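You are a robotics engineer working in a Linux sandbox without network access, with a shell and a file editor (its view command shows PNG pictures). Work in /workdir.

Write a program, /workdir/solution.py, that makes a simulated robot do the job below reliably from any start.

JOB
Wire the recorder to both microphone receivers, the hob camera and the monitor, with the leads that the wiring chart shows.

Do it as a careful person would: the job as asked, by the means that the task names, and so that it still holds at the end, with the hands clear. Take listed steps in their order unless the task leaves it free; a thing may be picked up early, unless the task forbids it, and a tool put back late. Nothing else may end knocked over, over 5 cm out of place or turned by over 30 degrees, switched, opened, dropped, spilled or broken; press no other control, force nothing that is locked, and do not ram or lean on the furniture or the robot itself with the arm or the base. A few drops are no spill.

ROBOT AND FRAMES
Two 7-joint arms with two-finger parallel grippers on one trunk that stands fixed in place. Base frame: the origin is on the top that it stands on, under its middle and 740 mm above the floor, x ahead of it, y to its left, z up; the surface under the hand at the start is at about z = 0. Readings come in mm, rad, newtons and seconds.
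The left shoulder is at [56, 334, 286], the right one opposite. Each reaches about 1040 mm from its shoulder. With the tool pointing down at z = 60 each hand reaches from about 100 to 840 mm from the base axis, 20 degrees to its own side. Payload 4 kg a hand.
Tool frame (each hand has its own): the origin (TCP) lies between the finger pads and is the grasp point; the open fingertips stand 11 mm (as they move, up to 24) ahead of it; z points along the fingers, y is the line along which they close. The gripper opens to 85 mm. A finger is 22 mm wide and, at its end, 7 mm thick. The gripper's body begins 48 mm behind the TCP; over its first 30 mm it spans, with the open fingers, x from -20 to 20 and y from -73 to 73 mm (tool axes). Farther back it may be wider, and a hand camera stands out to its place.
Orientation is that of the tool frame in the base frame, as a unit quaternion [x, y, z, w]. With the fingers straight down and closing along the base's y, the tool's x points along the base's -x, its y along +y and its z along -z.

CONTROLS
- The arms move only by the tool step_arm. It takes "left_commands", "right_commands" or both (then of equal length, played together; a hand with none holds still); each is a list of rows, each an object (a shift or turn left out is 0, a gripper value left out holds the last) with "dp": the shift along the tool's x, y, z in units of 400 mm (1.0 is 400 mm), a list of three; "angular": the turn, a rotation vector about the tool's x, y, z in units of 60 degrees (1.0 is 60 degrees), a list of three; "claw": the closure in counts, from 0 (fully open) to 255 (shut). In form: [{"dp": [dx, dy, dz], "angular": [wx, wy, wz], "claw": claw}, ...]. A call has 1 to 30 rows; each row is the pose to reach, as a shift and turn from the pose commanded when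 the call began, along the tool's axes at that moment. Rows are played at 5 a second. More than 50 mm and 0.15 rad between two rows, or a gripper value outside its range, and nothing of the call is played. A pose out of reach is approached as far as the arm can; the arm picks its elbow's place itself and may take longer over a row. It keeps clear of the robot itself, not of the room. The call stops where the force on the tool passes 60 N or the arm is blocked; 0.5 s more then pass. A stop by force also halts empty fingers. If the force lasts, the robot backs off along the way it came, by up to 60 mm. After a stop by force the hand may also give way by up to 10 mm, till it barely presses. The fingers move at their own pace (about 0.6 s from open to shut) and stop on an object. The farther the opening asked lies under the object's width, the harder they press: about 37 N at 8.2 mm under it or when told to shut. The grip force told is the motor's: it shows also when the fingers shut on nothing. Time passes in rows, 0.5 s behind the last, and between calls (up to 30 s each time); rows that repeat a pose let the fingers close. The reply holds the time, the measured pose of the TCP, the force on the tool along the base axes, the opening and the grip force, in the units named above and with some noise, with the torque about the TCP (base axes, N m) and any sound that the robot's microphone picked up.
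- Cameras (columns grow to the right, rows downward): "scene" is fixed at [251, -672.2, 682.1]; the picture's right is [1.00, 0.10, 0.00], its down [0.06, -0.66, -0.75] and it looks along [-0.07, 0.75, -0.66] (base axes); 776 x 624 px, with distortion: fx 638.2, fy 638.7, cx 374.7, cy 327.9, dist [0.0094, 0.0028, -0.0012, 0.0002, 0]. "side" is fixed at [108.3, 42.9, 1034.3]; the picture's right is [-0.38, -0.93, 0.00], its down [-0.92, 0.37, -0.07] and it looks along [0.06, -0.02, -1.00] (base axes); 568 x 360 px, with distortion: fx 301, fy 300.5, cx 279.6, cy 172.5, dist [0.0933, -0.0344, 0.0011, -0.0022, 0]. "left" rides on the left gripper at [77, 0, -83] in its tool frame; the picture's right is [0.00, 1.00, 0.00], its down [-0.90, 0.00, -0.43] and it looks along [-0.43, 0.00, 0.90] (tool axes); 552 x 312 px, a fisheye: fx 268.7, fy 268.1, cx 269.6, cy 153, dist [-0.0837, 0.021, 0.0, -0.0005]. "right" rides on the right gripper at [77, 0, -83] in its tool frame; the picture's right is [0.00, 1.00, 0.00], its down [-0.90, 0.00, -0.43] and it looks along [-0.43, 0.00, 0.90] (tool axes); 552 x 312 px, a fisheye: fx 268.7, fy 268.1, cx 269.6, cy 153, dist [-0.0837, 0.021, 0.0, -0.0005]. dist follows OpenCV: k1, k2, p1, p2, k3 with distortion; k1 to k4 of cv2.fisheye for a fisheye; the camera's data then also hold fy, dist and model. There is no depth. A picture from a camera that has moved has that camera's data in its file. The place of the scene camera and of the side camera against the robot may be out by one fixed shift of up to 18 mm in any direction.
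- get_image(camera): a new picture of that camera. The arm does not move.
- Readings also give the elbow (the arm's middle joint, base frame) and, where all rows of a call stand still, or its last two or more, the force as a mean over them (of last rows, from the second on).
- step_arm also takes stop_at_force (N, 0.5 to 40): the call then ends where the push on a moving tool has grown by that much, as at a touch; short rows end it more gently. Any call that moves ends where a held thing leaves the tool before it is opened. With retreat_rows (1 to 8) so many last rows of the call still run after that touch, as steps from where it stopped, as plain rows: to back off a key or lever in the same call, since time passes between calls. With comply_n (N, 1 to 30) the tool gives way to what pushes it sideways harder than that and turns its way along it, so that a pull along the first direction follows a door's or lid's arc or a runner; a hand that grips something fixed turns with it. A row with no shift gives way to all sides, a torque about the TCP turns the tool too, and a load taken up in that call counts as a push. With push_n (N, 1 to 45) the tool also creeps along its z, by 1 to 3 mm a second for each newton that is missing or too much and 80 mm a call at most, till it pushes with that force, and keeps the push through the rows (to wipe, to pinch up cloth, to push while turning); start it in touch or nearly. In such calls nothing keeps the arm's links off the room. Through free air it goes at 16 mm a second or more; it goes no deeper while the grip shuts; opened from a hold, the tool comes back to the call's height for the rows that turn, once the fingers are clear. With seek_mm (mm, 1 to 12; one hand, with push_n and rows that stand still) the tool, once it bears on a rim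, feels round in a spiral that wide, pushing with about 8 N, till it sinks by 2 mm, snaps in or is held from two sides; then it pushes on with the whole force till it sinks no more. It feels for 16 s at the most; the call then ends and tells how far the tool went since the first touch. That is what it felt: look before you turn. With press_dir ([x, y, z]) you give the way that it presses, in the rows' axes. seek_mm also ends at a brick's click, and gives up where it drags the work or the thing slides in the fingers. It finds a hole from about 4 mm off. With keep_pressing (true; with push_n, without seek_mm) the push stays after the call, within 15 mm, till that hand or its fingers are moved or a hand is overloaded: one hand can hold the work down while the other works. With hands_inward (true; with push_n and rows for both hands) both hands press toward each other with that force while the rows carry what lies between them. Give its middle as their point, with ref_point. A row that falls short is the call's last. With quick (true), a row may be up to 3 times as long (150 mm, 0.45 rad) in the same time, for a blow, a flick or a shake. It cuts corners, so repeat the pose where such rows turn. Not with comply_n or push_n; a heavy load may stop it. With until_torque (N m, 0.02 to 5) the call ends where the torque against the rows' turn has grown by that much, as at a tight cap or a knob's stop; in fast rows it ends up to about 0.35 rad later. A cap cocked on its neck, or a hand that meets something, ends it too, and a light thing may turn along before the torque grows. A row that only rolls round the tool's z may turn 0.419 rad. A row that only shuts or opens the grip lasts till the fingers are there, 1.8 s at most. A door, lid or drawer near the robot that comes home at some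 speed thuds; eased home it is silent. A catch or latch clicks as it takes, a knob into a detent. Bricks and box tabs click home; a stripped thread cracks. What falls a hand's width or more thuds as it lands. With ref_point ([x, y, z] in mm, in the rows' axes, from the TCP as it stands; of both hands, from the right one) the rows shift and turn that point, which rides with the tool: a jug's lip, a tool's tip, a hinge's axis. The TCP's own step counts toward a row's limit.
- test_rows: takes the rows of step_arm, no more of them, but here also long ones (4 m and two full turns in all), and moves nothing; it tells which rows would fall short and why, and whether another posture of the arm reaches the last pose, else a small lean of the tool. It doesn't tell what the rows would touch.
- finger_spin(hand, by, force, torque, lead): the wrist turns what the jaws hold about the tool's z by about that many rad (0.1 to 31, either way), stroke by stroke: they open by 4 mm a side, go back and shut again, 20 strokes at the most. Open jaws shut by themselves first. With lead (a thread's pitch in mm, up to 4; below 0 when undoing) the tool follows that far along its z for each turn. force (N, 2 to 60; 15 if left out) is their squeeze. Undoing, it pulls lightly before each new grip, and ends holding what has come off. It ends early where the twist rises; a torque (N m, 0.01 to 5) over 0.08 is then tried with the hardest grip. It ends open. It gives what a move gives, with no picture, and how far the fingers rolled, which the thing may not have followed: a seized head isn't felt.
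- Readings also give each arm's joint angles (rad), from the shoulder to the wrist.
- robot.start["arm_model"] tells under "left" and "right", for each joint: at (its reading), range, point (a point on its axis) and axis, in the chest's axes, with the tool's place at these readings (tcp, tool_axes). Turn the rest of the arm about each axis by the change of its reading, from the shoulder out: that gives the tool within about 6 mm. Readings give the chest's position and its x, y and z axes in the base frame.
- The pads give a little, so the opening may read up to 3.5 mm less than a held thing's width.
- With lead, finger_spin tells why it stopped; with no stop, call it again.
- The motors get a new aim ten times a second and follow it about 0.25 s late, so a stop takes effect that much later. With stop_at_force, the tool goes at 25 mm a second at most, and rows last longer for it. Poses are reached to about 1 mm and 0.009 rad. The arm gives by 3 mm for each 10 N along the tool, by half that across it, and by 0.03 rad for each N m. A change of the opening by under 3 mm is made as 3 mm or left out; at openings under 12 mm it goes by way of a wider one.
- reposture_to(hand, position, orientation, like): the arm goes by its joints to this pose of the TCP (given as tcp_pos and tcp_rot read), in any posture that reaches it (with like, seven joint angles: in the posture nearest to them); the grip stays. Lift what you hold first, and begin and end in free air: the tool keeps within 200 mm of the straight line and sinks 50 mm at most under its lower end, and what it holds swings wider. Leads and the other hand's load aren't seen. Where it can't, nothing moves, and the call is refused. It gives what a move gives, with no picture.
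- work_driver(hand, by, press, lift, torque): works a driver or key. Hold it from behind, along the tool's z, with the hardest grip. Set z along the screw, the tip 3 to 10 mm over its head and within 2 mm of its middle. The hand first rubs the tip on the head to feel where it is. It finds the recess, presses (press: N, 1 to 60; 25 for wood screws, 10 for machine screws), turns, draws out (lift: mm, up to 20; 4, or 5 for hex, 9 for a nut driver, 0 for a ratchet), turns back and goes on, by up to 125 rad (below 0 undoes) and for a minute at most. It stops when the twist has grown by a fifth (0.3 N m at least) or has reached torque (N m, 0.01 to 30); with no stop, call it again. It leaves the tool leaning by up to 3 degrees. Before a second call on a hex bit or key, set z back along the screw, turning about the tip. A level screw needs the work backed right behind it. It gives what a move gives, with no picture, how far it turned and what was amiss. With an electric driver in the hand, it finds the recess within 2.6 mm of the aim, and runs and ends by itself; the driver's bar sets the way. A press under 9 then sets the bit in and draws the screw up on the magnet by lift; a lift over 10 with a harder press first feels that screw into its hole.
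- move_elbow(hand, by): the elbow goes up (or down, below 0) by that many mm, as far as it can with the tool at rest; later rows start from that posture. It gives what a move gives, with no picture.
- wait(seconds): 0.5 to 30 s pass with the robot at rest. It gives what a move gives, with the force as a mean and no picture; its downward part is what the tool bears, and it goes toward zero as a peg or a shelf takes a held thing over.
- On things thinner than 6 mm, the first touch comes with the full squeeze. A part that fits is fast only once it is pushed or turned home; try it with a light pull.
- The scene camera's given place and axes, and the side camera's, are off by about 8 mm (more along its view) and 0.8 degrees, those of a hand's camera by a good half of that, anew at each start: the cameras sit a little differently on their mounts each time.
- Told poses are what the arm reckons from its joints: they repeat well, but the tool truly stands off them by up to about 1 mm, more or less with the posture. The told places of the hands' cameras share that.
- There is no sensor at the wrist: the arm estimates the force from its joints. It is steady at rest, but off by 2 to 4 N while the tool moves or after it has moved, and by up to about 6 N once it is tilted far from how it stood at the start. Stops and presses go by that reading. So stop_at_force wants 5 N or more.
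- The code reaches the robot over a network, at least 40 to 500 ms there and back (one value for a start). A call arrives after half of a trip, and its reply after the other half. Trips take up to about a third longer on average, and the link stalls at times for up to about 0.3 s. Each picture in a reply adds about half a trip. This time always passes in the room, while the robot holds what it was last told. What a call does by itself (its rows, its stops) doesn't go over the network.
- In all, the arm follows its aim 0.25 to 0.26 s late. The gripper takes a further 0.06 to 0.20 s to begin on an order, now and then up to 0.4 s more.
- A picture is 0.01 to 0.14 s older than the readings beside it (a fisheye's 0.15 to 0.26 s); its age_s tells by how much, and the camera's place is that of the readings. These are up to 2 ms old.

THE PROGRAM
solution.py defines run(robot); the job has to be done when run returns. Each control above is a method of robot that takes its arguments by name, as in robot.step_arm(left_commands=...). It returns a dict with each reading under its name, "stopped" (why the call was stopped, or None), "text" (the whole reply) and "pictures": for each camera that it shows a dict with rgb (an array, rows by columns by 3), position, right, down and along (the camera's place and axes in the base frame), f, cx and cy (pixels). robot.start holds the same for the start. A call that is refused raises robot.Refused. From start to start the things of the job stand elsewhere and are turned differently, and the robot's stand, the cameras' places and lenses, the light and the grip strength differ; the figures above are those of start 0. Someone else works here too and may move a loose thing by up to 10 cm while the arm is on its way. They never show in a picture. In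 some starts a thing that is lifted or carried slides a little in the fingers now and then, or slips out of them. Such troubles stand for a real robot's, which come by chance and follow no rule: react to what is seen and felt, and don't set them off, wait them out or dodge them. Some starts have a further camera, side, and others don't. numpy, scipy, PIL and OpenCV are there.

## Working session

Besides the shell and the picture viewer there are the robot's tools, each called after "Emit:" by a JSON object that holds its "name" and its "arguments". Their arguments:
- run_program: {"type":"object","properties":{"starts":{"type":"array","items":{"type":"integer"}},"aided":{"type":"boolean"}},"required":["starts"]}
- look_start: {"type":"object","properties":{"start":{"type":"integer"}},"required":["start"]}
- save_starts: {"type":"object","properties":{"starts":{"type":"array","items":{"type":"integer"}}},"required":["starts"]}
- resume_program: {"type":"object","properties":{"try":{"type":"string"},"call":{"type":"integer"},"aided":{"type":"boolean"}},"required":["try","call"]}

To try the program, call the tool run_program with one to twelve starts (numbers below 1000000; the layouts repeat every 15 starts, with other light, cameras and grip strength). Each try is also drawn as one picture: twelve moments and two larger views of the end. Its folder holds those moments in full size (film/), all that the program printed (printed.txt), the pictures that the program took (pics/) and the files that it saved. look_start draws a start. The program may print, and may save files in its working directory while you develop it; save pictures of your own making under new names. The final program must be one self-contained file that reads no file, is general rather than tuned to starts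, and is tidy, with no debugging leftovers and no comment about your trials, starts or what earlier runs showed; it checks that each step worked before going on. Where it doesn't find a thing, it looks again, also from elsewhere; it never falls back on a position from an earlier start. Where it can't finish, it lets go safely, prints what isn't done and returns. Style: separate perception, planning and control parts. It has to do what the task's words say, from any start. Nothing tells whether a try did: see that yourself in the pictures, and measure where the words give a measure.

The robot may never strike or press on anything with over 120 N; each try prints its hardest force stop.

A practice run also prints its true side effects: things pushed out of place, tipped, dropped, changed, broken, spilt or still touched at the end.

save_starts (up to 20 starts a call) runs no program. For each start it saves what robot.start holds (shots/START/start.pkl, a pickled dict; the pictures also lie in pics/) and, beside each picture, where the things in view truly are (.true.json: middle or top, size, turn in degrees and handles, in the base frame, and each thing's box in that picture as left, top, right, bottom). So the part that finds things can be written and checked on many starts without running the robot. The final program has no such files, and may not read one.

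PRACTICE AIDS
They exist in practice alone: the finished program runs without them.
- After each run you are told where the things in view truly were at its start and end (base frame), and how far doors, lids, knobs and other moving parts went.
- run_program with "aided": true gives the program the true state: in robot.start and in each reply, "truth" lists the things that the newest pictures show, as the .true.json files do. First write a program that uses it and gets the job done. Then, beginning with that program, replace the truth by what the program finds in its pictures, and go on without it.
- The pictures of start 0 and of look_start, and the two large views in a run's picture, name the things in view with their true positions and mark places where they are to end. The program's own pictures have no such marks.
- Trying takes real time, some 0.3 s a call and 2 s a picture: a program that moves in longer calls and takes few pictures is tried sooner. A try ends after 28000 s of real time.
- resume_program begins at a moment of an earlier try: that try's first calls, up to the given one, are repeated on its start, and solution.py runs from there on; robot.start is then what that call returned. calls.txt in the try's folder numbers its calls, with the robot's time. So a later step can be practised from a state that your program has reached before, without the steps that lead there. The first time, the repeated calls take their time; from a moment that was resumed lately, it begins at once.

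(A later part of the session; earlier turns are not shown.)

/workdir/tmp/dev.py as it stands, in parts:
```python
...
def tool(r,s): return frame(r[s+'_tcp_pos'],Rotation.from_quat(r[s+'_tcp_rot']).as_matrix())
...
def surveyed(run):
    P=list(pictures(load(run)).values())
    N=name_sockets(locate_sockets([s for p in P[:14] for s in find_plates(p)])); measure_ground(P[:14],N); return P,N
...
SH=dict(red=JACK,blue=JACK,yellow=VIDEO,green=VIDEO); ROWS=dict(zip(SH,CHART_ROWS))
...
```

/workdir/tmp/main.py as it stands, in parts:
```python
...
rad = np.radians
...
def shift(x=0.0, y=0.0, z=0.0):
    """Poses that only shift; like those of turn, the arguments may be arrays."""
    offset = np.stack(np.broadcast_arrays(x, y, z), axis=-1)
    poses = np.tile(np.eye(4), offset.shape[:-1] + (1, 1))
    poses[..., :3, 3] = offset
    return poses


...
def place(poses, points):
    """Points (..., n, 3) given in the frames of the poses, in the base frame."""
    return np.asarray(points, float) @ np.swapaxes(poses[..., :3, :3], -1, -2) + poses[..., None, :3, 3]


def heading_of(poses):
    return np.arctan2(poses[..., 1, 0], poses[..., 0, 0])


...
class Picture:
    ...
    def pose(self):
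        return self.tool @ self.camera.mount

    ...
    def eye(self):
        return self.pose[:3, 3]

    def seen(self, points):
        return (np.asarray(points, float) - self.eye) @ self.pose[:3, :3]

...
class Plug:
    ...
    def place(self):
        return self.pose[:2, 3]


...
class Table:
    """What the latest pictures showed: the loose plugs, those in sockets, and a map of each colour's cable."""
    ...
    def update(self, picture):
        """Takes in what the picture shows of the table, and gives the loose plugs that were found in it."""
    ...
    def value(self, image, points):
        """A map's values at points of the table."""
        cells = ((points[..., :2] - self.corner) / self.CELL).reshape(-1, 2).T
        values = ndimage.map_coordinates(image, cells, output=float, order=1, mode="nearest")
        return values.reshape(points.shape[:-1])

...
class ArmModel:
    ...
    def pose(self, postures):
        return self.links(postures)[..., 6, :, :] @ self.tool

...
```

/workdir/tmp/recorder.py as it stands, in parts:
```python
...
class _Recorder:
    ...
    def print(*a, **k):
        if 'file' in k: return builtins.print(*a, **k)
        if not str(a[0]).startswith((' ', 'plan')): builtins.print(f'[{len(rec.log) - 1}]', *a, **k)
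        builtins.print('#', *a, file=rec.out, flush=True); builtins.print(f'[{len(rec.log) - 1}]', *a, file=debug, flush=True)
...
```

View /workdir/tmp/v.png

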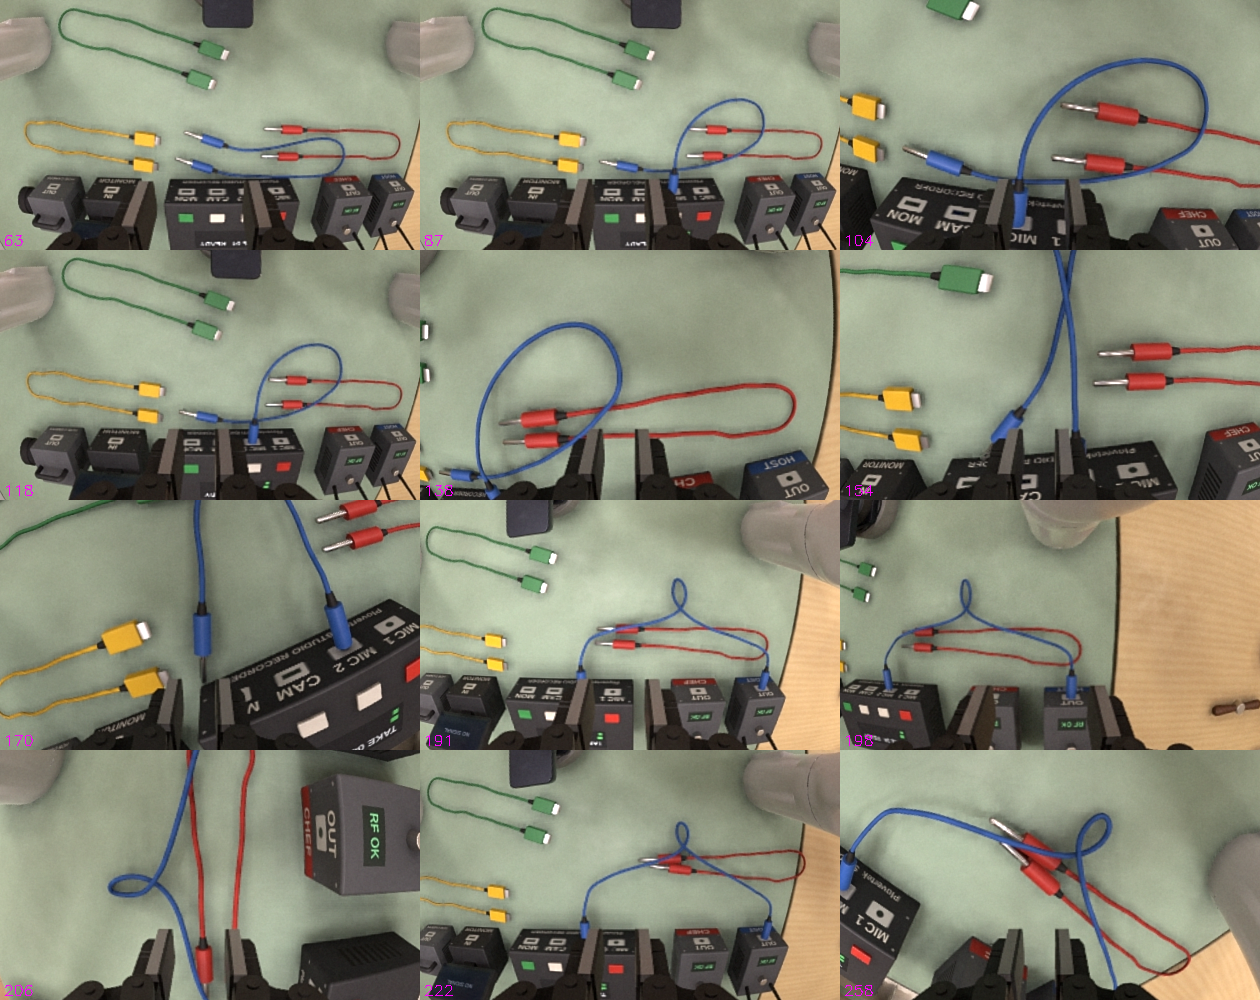

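```bash
cd /workdir; cp -r src src_v1
cd tmp; cat > t13.py <<'E'
from dev import *
for run in ['022_start13','022_start14','022_start7','021_start24']:
    P,N=surveyed(run); T=Table(N,SH)
    ov=[p for p in P if p.eye[2]>350 and abs(p.tool[2,2])>.95][:2]
    for p in ov:
        T.update(p); print(run,p.n,p.eye.round())
    for pl in T.plugs:
        pts=[(pl.pose@shift(-27))[:2,3]]; h=heading_of(pl.pose)+np.pi; un=0; bends=rad(np.arange(-36,37,4))
        while un<3 and len(pts)<200:
            w=np.column_stack([np.cos(h+bends),np.sin(h+bends)]); seen=T.value(T.cables[pl.colour],pts[-1]+w[:,None]*np.arange(3,13,1.5)[:,None]).mean(1)
            b=np.argmax(seen-0.1*abs(bends)); un=un+1 if seen[b]<.15 else 0; h+=bends[b]; pts.append(pts[-1]+5*w[b])
        print('  ',pl.colour,pl.place.round(),(len(pts)-un)*5,pts[-3].round())
E
python t13.py; grep -B2 -A1 REFUSED ../runs/022*/trace.txt | cut -c1-200; cat ../runs/02[012]*/trace.txt | grep "stop_at_force': 15" | grep -o "\] \[[^]]*\]" | tr -d '[],' | awk '{m=sqrt($1*$1+$2*$2+$3*$3); print int(m)}' | sort -n | uniq -c
```

```text
022_start13 56 [ 82. 155. 385.]
022_start13 59 [ 82.  95. 385.]
   red [ 71. 127.] 490 [121. 128.]
   red [112. 108.] 260 [191. 348.]
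   blue [254. 109.] 490 [201. 108.]
   blue [204.  83.] 490 [254. 134.]
   yellow [261. -38.] 485 [223. -77.]
   yellow [215. -52.] 485 [269. -63.]
   green [164. -26.] 485 [126. -64.]
   green [118. -40.] 485 [172. -50.]
022_start14 57 [ 81. 160. 393.]
022_start14 60 [ 81. -20. 393.]
   red [228. 111.] 485 [277. 135.]
   red [275. 110.] 485 [229. 137.]
   blue [248. -16.] 490 [305. -10.]
   blue [294. -33.] 490 [259.   6.]
   yellow [ 291. -133.] 485 [ 240. -150.]
   yellow [ 243. -125.] 485 [ 287. -157.]
   green [105. -19.] 485 [141. -59.]
   green [149. -37.] 485 [ 96. -41.]
022_start7 55 [ 76. 159. 386.]
022_start7 58 [ 76. 153. 387.]
   red [130.   4.] 485 [165.  43.]
   red [174.  22.] 485 [121.  25.]
   blue [214. 156.] 485 [269. 163.]
   blue [260. 142.] 485 [222. 177.]
   yellow [256.   2.] 480 [312. -12.]
   yellow [304.  14.] 480 [263. -24.]
   green [ 177. -130.] 215 [ 196. -369.]
   green [ 129. -135.] 215 [ 156. -374.]
021_start24 55 [ 83. 161. 383.]
021_start24 58 [ 85. 177. 383.]
   red [95. 57.] 75 [ 33. 138.]
   red [132.  86.] 180 [ 11. 253.]
   blue [277. 186.] 215 [328. 418.]
   blue [236. 211.] 190 [274. 420.]
   yellow [ 259. -157.] 160 [ 242. -343.]
   yellow [ 310. -161.] 130 [ 302. -317.]
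   green [184. -48.] 265 [ 248. -261.]
   green [227. -27.] 85 [ 248. -135.]
../runs/022_start11/trace.txt-293 repost r 698.6 cpu3.1  [220.9, 216.6, 526.3] [1.6, 1.7, 0.1] 32.8  
../runs/022_start11/trace.txt-294 repost r 701.5   [44.8, -23.9, 741.5] [1.4, -0.7, 0.5] 32.8  
../runs/022_start11/trace.txt:295 reposture_to REFUSED it found no way there; nothing moved
../runs/022_start11/trace.txt-# No look with the left hand: reposture_to was refused: it found no way there; nothing moved.
--
../runs/022_start12/trace.txt-380 repost l 719.1   [221.4, -216.4, 438.4] [-0.5, -1.1, 2.1] 37.7  
../runs/022_start12/trace.txt-381 repost l 721.9   [206.0, -298.9, 431.8] [-2.9, 2.3, -1.0] 37.7  
../runs/022_start12/trace.txt:382 reposture_to REFUSED it found no way there; nothing moved
../runs/022_start12/trace.txt-# The green lead: reposture_to was refused: it found no way there; nothing moved.
     16 0
     71 1
     50 2
     26 3
      4 4
      1 5
      1 7
      2 10
```

```bash
cd /workdir; ls; ls src tmp; wc -l src/*.py; cat build.sh; cat src/1_geometry.py src/2_perception.py
```

```text
__pycache__
build.sh
pics
runs
shots
solution.py
src
src_v1
start0
tmp
src:
1_geometry.py
2_perception.py
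2b_plugs.py
3a_arm.py
3b_views.py
3c_moves.py
4_control.py
5_job.py

tmp:
__pycache__
a.py
cam.py
describe.py
dev.py
e1.py
exp.py
kin.py
m.py
m2.py
main.py
mont.py
ov.py
pr.sh
recorder.py
scene0.png
scene1.png
scene2.png
scene3.png
sf.py
sg.py
side.png
sm.py
sp.py
survey_exp.py
t.py
t1.py
t10.py
t11.py
t12.py
t13.py
t2.py
t3.py
t4.py
t9.py
v.png
  140 src/1_geometry.py
  261 src/2_perception.py
  226 src/2b_plugs.py
  295 src/3a_arm.py
   13 src/3b_views.py
  421 src/3c_moves.py
  289 src/4_control.py
  196 src/5_job.py
 1841 total
#!/bin/bash
# usage: build.sh [extra files appended for development]
cd /workdir; cat src/[1-5]*.py > tmp/main.py; cat tmp/main.py "$@" > solution.py; python -m py_compile solution.py && wc -l solution.py
"""Wires the recorder to both microphone receivers, the hob camera and the monitor.

Parts, in order: knowledge of the equipment, geometry, perception, planning, control, the job.
Lengths are in mm, angles in rad, and poses are 4 x 4 matrices in the base frame.
"""
import itertools
import re
from dataclasses import dataclass

import cv2
import numpy as np
from scipy import ndimage, optimize
from scipy.sparse import csgraph
from scipy.spatial.transform import Rotation

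rad = np.radians
SIDES = ("left", "right")


class Setback(Exception):
    """A step did not work out."""


# ======================================================================================
# The equipment
# ======================================================================================

@dataclass(frozen=True)
class PlugShape:
    """A kind of plug. Its frame lies in the middle of its body, with x toward the tip."""
    name: str
    width: float
    height: float
    tip_length: float
    tip_width: float
    round: bool


JACK = PlugShape("jack", 15, 15, 30, 6.4, True)
VIDEO = PlugShape("video", 21, 12, 9, 14, False)
VIDEO_ON_EDGE = PlugShape("video, on its edge", 12, 21, 9, 5, False)
BODY_HALF = 17          # half the length of a plug's body
EDGE_RADIUS = 1.2       # of the body's edges
RELIEF = 10             # length of the black sleeve behind the body
CABLE_RADIUS = 2.3
SOCKET_HEIGHT = 43
SOCKET_PITCH = 48       # on the recorder
PLATE = (26.5, 18.5)    # the light plate round a socket

RECORDER_SOCKETS = (("MIC 1", JACK), ("MIC 2", JACK), ("CAM", VIDEO), ("MON", VIDEO))
CHART_ROWS = (("CHEF", "MIC 1"), ("HOST", "MIC 2"), ("CAMERA", "CAM"), ("MONITOR", "MON"))

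# Boxes round the devices: depth from, depth to, half width, top; measured from their sockets.
DEVICE_BOXES = {
    "recorder": ((0, 130, 104, 76), (22, 130, 104, 84)),
    "CHEF": ((0, 115, 41, 79), (55, 115, 41, 97), (75, 140, 58, 160)),
    "HOST": ((0, 115, 41, 79), (55, 115, 41, 97), (75, 140, 58, 160)),
    "CAMERA": ((0, 110, 45, 91), (22, 60, 45, 123), (15, 90, 85, 78)),
    "MONITOR": ((0, 90, 46, 81), (26, 90, 68, 125), (36, 90, 68, 176)),
}

# Colours as (log red/green, log blue/green) against a neutral ground.
COLOURS = {"red": (1.25, 0.05), "blue": (-0.35, 0.7), "yellow": (0.33, -1.2), "green": (-0.6, -0.42)}


# ======================================================================================
# Geometry
# ======================================================================================

def unit(vectors):
    return vectors / np.linalg.norm(vectors, axis=-1, keepdims=True)


def wrap(angle):
    return (angle + np.pi) % (2 * np.pi) - np.pi


def grid(*ranges):
    """Every combination of the values, as one flat array for each range."""
    return [values.ravel() for values in np.meshgrid(*ranges, indexing="ij")]


def frame(position, axes):
    pose = np.eye(4)
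    pose[:3, :3], pose[:3, 3] = axes, position
    return pose


def shift(x=0.0, y=0.0, z=0.0):
    """Poses that only shift; like those of turn, the arguments may be arrays."""
    offset = np.stack(np.broadcast_arrays(x, y, z), axis=-1)
    poses = np.tile(np.eye(4), offset.shape[:-1] + (1, 1))
    poses[..., :3, 3] = offset
    return poses


def turn(axis, angle):
    i, j = {"x": (1, 2), "y": (2, 0), "z": (0, 1)}[axis]
    poses = np.tile(np.eye(4), np.shape(angle) + (1, 1))
    poses[..., i, i] = poses[..., j, j] = np.cos(angle)
    poses[..., j, i] = np.sin(angle)
    poses[..., i, j] = -np.sin(angle)
    return poses


def pointing_down(heading, tilt):
    """The tool's turn with its camera behind it and its fingers tilted toward the heading."""
    return turn("z", heading) @ turn("y", np.pi - tilt)


def inverse(poses):
    return np.linalg.inv(poses)


def place(poses, points):
    """Points (..., n, 3) given in the frames of the poses, in the base frame."""
    return np.asarray(points, float) @ np.swapaxes(poses[..., :3, :3], -1, -2) + poses[..., None, :3, 3]


def heading_of(poses):
    return np.arctan2(poses[..., 1, 0], poses[..., 0, 0])


def small_move(values):
    """The pose for a shift and a rotation vector."""
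    return frame(values[:3], Rotation.from_rotvec(values[3:]).as_matrix())


def separation(first, second):
    """The distance and the angle between two poses."""
    step = inverse(first) @ second
    return np.linalg.norm(step[:3, 3]), Rotation.from_matrix(step[:3, :3]).magnitude()


def blend(first, second, share):
    """The pose that lies the given share of the way between two poses."""
    step = inverse(first) @ second
    spin = Rotation.from_matrix(step[:3, :3]).as_rotvec()
    return first @ small_move(share * np.r_[step[:3, 3], spin])


# ======================================================================================
# Perception: pictures, sockets and the chart
# ======================================================================================

class Camera:
    """A hand's fisheye camera. Its mount and its colour cast are refined during the survey."""

    def __init__(self, shot, tool):
        left, _, right = np.linalg.svd(np.array([shot["right"], shot["down"], shot["along"]], float).T)
        self.told_mount = self.mount = inverse(tool) @ frame(shot["position"], left @ right)
        self.focus = np.array([shot["f"], shot.get("fy", shot["f"])], float)
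        self.middle = np.array([shot["cx"], shot["cy"]], float)
        self.lens = np.array(shot["dist"][:4], float)
        self.ground = np.zeros(2)       # the chroma of the table top


class Picture:
    """A picture of a hand's camera, with the pose that the tool had."""

    def __init__(self, rgb, camera, tool):
        self.rgb = np.asarray(rgb, np.float32)
        self.camera = camera
        self.tool = tool

    @property
    def pose(self):
        return self.tool @ self.camera.mount

    @property
    def eye(self):
        return self.pose[:3, 3]

    def seen(self, points):
        return (np.asarray(points, float) - self.eye) @ self.pose[:3, :3]

    def project(self, points):
        seen = self.seen(points)
        off_axis = np.hypot(seen[..., 0], seen[..., 1]) + 1e-9
        angle = np.arctan2(off_axis, seen[..., 2])
        bent = angle * np.polyval([*self.camera.lens[::-1], 1], angle ** 2)
        return seen[..., :2] * (bent / off_axis)[..., None] * self.camera.focus + self.camera.middle

    def shows(self, points):
        """Whether the points fall into the part of the picture that neither the rim nor the fingers hide."""
        column, row = np.moveaxis(self.project(points) - self.camera.middle, -1, 0)
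        return (np.hypot(column, row) < 262) & (row > 3 - self.camera.middle[1]) & (row < 32)

    def sample(self, points, image=None):
        """The image's values at a two-dimensional array of points."""
        pixels = self.project(points).astype(np.float32)
        return cv2.remap(self.rgb if image is None else image, pixels, None, cv2.INTER_LINEAR)


def chroma(rgb):
    logs = np.log(rgb + 6)
    return np.stack([logs[..., 0] - logs[..., 1], logs[..., 2] - logs[..., 1]], axis=-1)


def tint(rgb, ground, colour):
    """How fully each pixel has the colour: 0 on the ground, about 1 on a thing of that colour."""
    full = np.array(COLOURS[colour], np.float32)
    change = chroma(rgb) - np.float32(ground)
    along, across = change @ full, np.abs(change @ np.array([-full[1], full[0]]))
    return np.clip((along - 0.8 * across) / (full @ full), 0, 1.2)


def upright_plane(x, ys, zs):
    """Points of a plane that faces the robot, with a row for each height."""
    return np.stack(np.broadcast_arrays(x, np.asarray(ys)[None, :], np.asarray(zs)[:, None]), axis=-1)


def level_plane(xs, ys, z):
    return np.stack(np.broadcast_arrays(np.asarray(xs)[:, None], np.asarray(ys)[None, :], z), axis=-1)


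@dataclass
class Sighting:
    """A socket's plate, seen in one picture along a ray of the camera's frame."""
    picture: Picture
    ray: np.ndarray
    shape: PlugShape
    score: float

    @property
    def direction(self):
        return self.picture.pose[:3, :3] @ self.ray

    @property
    def point(self):
        eye, direction = self.picture.eye, self.direction
        return eye + direction * (SOCKET_HEIGHT - eye[2]) / direction[2]

    @property
    def sharpness(self):
        """Pixels for each mm of the plate's face, roughly."""
        return self.picture.camera.focus[0] * self.direction[0] / np.linalg.norm(self.point - self.picture.eye)


@dataclass
class Socket:
    """Its pose lies in the middle of its mouth, with x pointing into it."""
    shape: PlugShape
    pose: np.ndarray
    sightings: list

    def face(self, ys, zs):
        """The device's face round the socket, from the best picture of it; zs count from the socket."""
        picture = max(self.sightings, key=lambda sighting: sighting.sharpness).picture
        return picture.sample(place(self.pose, upright_plane(0, ys, zs)))


def plate_pattern(shape):
    z, y = np.mgrid[-12:12.01:0.25, -17:17.01:0.25]
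    hole = np.hypot(y, z) < 3.9 if shape.round else (np.abs(y) < 7.7) & (np.abs(z) < 2.9)
    plate = (np.abs(y) < PLATE[0] / 2) & (np.abs(z) < PLATE[1] / 2) & ~hole
    return ndimage.gaussian_filter(plate.astype(np.float32), 4)[::4, ::4].copy()


def peak_offset(three):
    return 0.5 * (three[0] - three[2]) / min(three[0] - 2 * three[1] + three[2], -1e-6)


def find_plates(picture):
    """Finds the sockets' plates by unrolling the picture onto upright planes at a range of distances."""
    grey = picture.rgb.min(axis=2)
    ys, zs = picture.eye[1] + np.arange(-330, 331), SOCKET_HEIGHT + np.arange(-20, 21)
    patterns = {shape: plate_pattern(shape) for shape in (JACK, VIDEO)}
    found = []
    for x in np.arange(240, 421, 8):
        plane = picture.sample(upright_plane(x, ys, zs), grey)
        for shape, pattern in patterns.items():
            match = cv2.matchTemplate(plane, pattern, cv2.TM_CCOEFF_NORMED)
            peaks = (match > 0.87) & (match == ndimage.maximum_filter(match, 9))
            for row, column in np.argwhere(peaks[1:-1, 1:-1]) + 1:
                near = match[row - 1:row + 2, column - 1:column + 2]
                point = np.array([x, ys[column + 17] + peak_offset(near[1]), zs[row + 12] + peak_offset(near[:, 1])])
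                if picture.shows(point + [0, 0, 12]):
                    found.append(Sighting(picture, unit(picture.seen(point)), shape, match[row, column]))
    best = []
    for sighting in sorted(found, key=lambda sighting: -sighting.score):
        if all(np.linalg.norm(sighting.point - other.point) > 25 for other in best):
            best.append(sighting)
    return best


def group_sightings(sightings):
    """Sorts the sightings into sockets, from the robot's left to its right."""
    groups = []
    for sighting in sorted(sightings, key=lambda sighting: abs(sighting.direction[1])):
        apart = [abs(sighting.point[1] - group[0].point[1]) for group in groups]
        if min(apart, default=np.inf) > 36:
            groups.append([sighting])
        elif min(apart) < 15:
            groups[int(np.argmin(apart))].append(sighting)
    return sorted(groups, key=lambda group: -group[0].point[1])


def adjust_bundle(groups):
    """Finds the sockets' places and the cameras' mounts that best explain all sightings together."""
    sightings = [sighting for group in groups for sighting in group]
    pictures = list(dict.fromkeys(sighting.picture for sighting in sightings))
    cameras = list(dict.fromkeys(picture.camera for picture in pictures))
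    of_socket = np.repeat(np.arange(len(groups)), [len(group) for group in groups])
    of_picture = [pictures.index(sighting.picture) for sighting in sightings]
    of_camera = [cameras.index(picture.camera) for picture in pictures]
    tools, rays = np.array([picture.tool for picture in pictures]), np.array([sighting.ray for sighting in sightings])
    first_places = np.array([group[0].point[:2] for group in groups])
    ends = np.cumsum([6 * len(cameras), 3 * len(pictures), 2 * len(groups)])

    def unpack(values):
        errors, sags, moves = np.split(values, ends[:2])
        mounts = [camera.told_mount @ small_move(error * [5, 5, 5, 0.008, 0.008, 0.008])
                  for camera, error in zip(cameras, errors.reshape(-1, 6))]
        return np.array(mounts), 0.4 * sags.reshape(-1, 3), first_places + moves.reshape(-1, 2)

    def row_line(places):
        return np.polyfit(places[:, 1], places[:, 0], 1) if len(places) > 1 else np.array([0, places[0, 0]])

    def misfit(values):
        mounts, sags, places = unpack(values)
        views = inverse(shift(*sags.T) @ tools @ mounts[of_camera])[of_picture]
        points = np.column_stack([places, np.full(len(places), SOCKET_HEIGHT)])[of_socket]
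        off_ray = (unit(place(views, points[:, None])[:, 0]) - rays) / 0.001
        off_row = (places[:, 0] - np.polyval(row_line(places), places[:, 1])) / 0.5
        return np.concatenate([off_ray.ravel(), off_row, values[:ends[1]]])

    values = optimize.least_squares(misfit, np.zeros(ends[2])).x
    mounts, _, places = unpack(optimize.least_squares(misfit, values, loss="soft_l1", f_scale=2).x)
    for camera, mount in zip(cameras, mounts):
        camera.mount = mount
    heading = -np.arctan(row_line(places)[0])
    return [Socket(max(group, key=lambda sighting: sighting.sharpness).shape,
                   shift(x, y, SOCKET_HEIGHT) @ turn("z", heading), group) for (x, y), group in zip(places, groups)]


def locate_sockets(sightings):
    """The sockets from left to right; the second round groups the sightings with the mounts already corrected."""
    sockets = []
    for _ in range(2 if sightings else 0):
        sockets = adjust_bundle(group_sightings(sightings))
    return sockets


def band_redness(socket):
    """The receivers carry a coloured name band under the socket: red for CHEF, blue for HOST."""
    band = chroma(socket.face(np.arange(-34, 35), np.arange(-37, -23)))
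    return np.median(band[..., 0] - band[..., 1])


def label_width(socket):
    """How wide the lettering over the socket is: OUT on the camera, IN on the monitor."""
    ys = np.arange(-24, 25)
    label = socket.face(ys, np.arange(14, 25)).min(axis=2)
    ink = np.maximum(label - np.mean(np.percentile(label, (20, 97))), 0).sum(axis=0)
    return np.sqrt((ink * ys ** 2).sum() / ink.sum())


def name_sockets(sockets):
    """Tells which socket is which, or gives None while the row is not complete."""
    shapes = [shape for _, shape in RECORDER_SOCKETS]
    for first in range(len(sockets) - 3):
        four = sockets[first:first + 4]
        steps = -np.diff([socket.pose[1, 3] for socket in four])
        if [socket.shape for socket in four] != shapes or np.abs(steps - SOCKET_PITCH).max() > 6:
            continue
        others = sockets[:first] + sockets[first + 4:]
        receivers = sorted((socket for socket in others if socket.shape is JACK), key=band_redness)
        screens = sorted((socket for socket in others if socket.shape is VIDEO), key=label_width)
        if len(receivers) == len(screens) == 2:
            names = [name for name, _ in RECORDER_SOCKETS] + ["HOST", "CHEF", "MONITOR", "CAMERA"]
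            return dict(zip(names, four + receivers + screens))
    return None


def measure_ground(pictures, sockets):
    """Gives each camera the chroma that the table in front of the devices has in its pictures."""
    x, y, _ = np.mean([socket.pose[:3, 3] for socket in sockets.values()], axis=0)
    table = level_plane(x - np.arange(15, 160, 4), y + np.arange(-300, 301, 4), 0)
    for camera in {picture.camera for picture in pictures}:
        samples = [picture.sample(table)[picture.shows(table)] for picture in pictures if picture.camera is camera]
        camera.ground = np.median(chroma(np.concatenate(samples)), axis=0)


def read_chart(picture):
    """The colours of the chart's four bars from the top down, or None where it doesn't show them."""
    ys, zs = picture.eye[1] + np.arange(-600, 601, 2), np.arange(40, 420, 2)
    sheet = picture.sample(upright_plane(600, ys, zs))
    white = sheet.min(axis=2)
    paper = np.median(chroma(sheet[white >= np.percentile(white, 96)]), axis=0)
    bars = []
    for colour in COLOURS:
        _, _, boxes, middles = cv2.connectedComponentsWithStats(np.uint8(tint(sheet, paper, colour) > 0.35))
        bars.append([(row, column, colour) for (_, _, width, _, area), (column, row) in zip(boxes[1:], middles[1:])
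                     if 35 < width < 120 and 2 < area / width < 14])
    for four in itertools.product(*bars):
        rows, columns, colours = zip(*sorted(four, reverse=True))
        if np.ptp(columns) < 25 and np.ptp(np.diff(rows)) < 8 and np.ptp(rows) > 40:
            return colours
    return None
```

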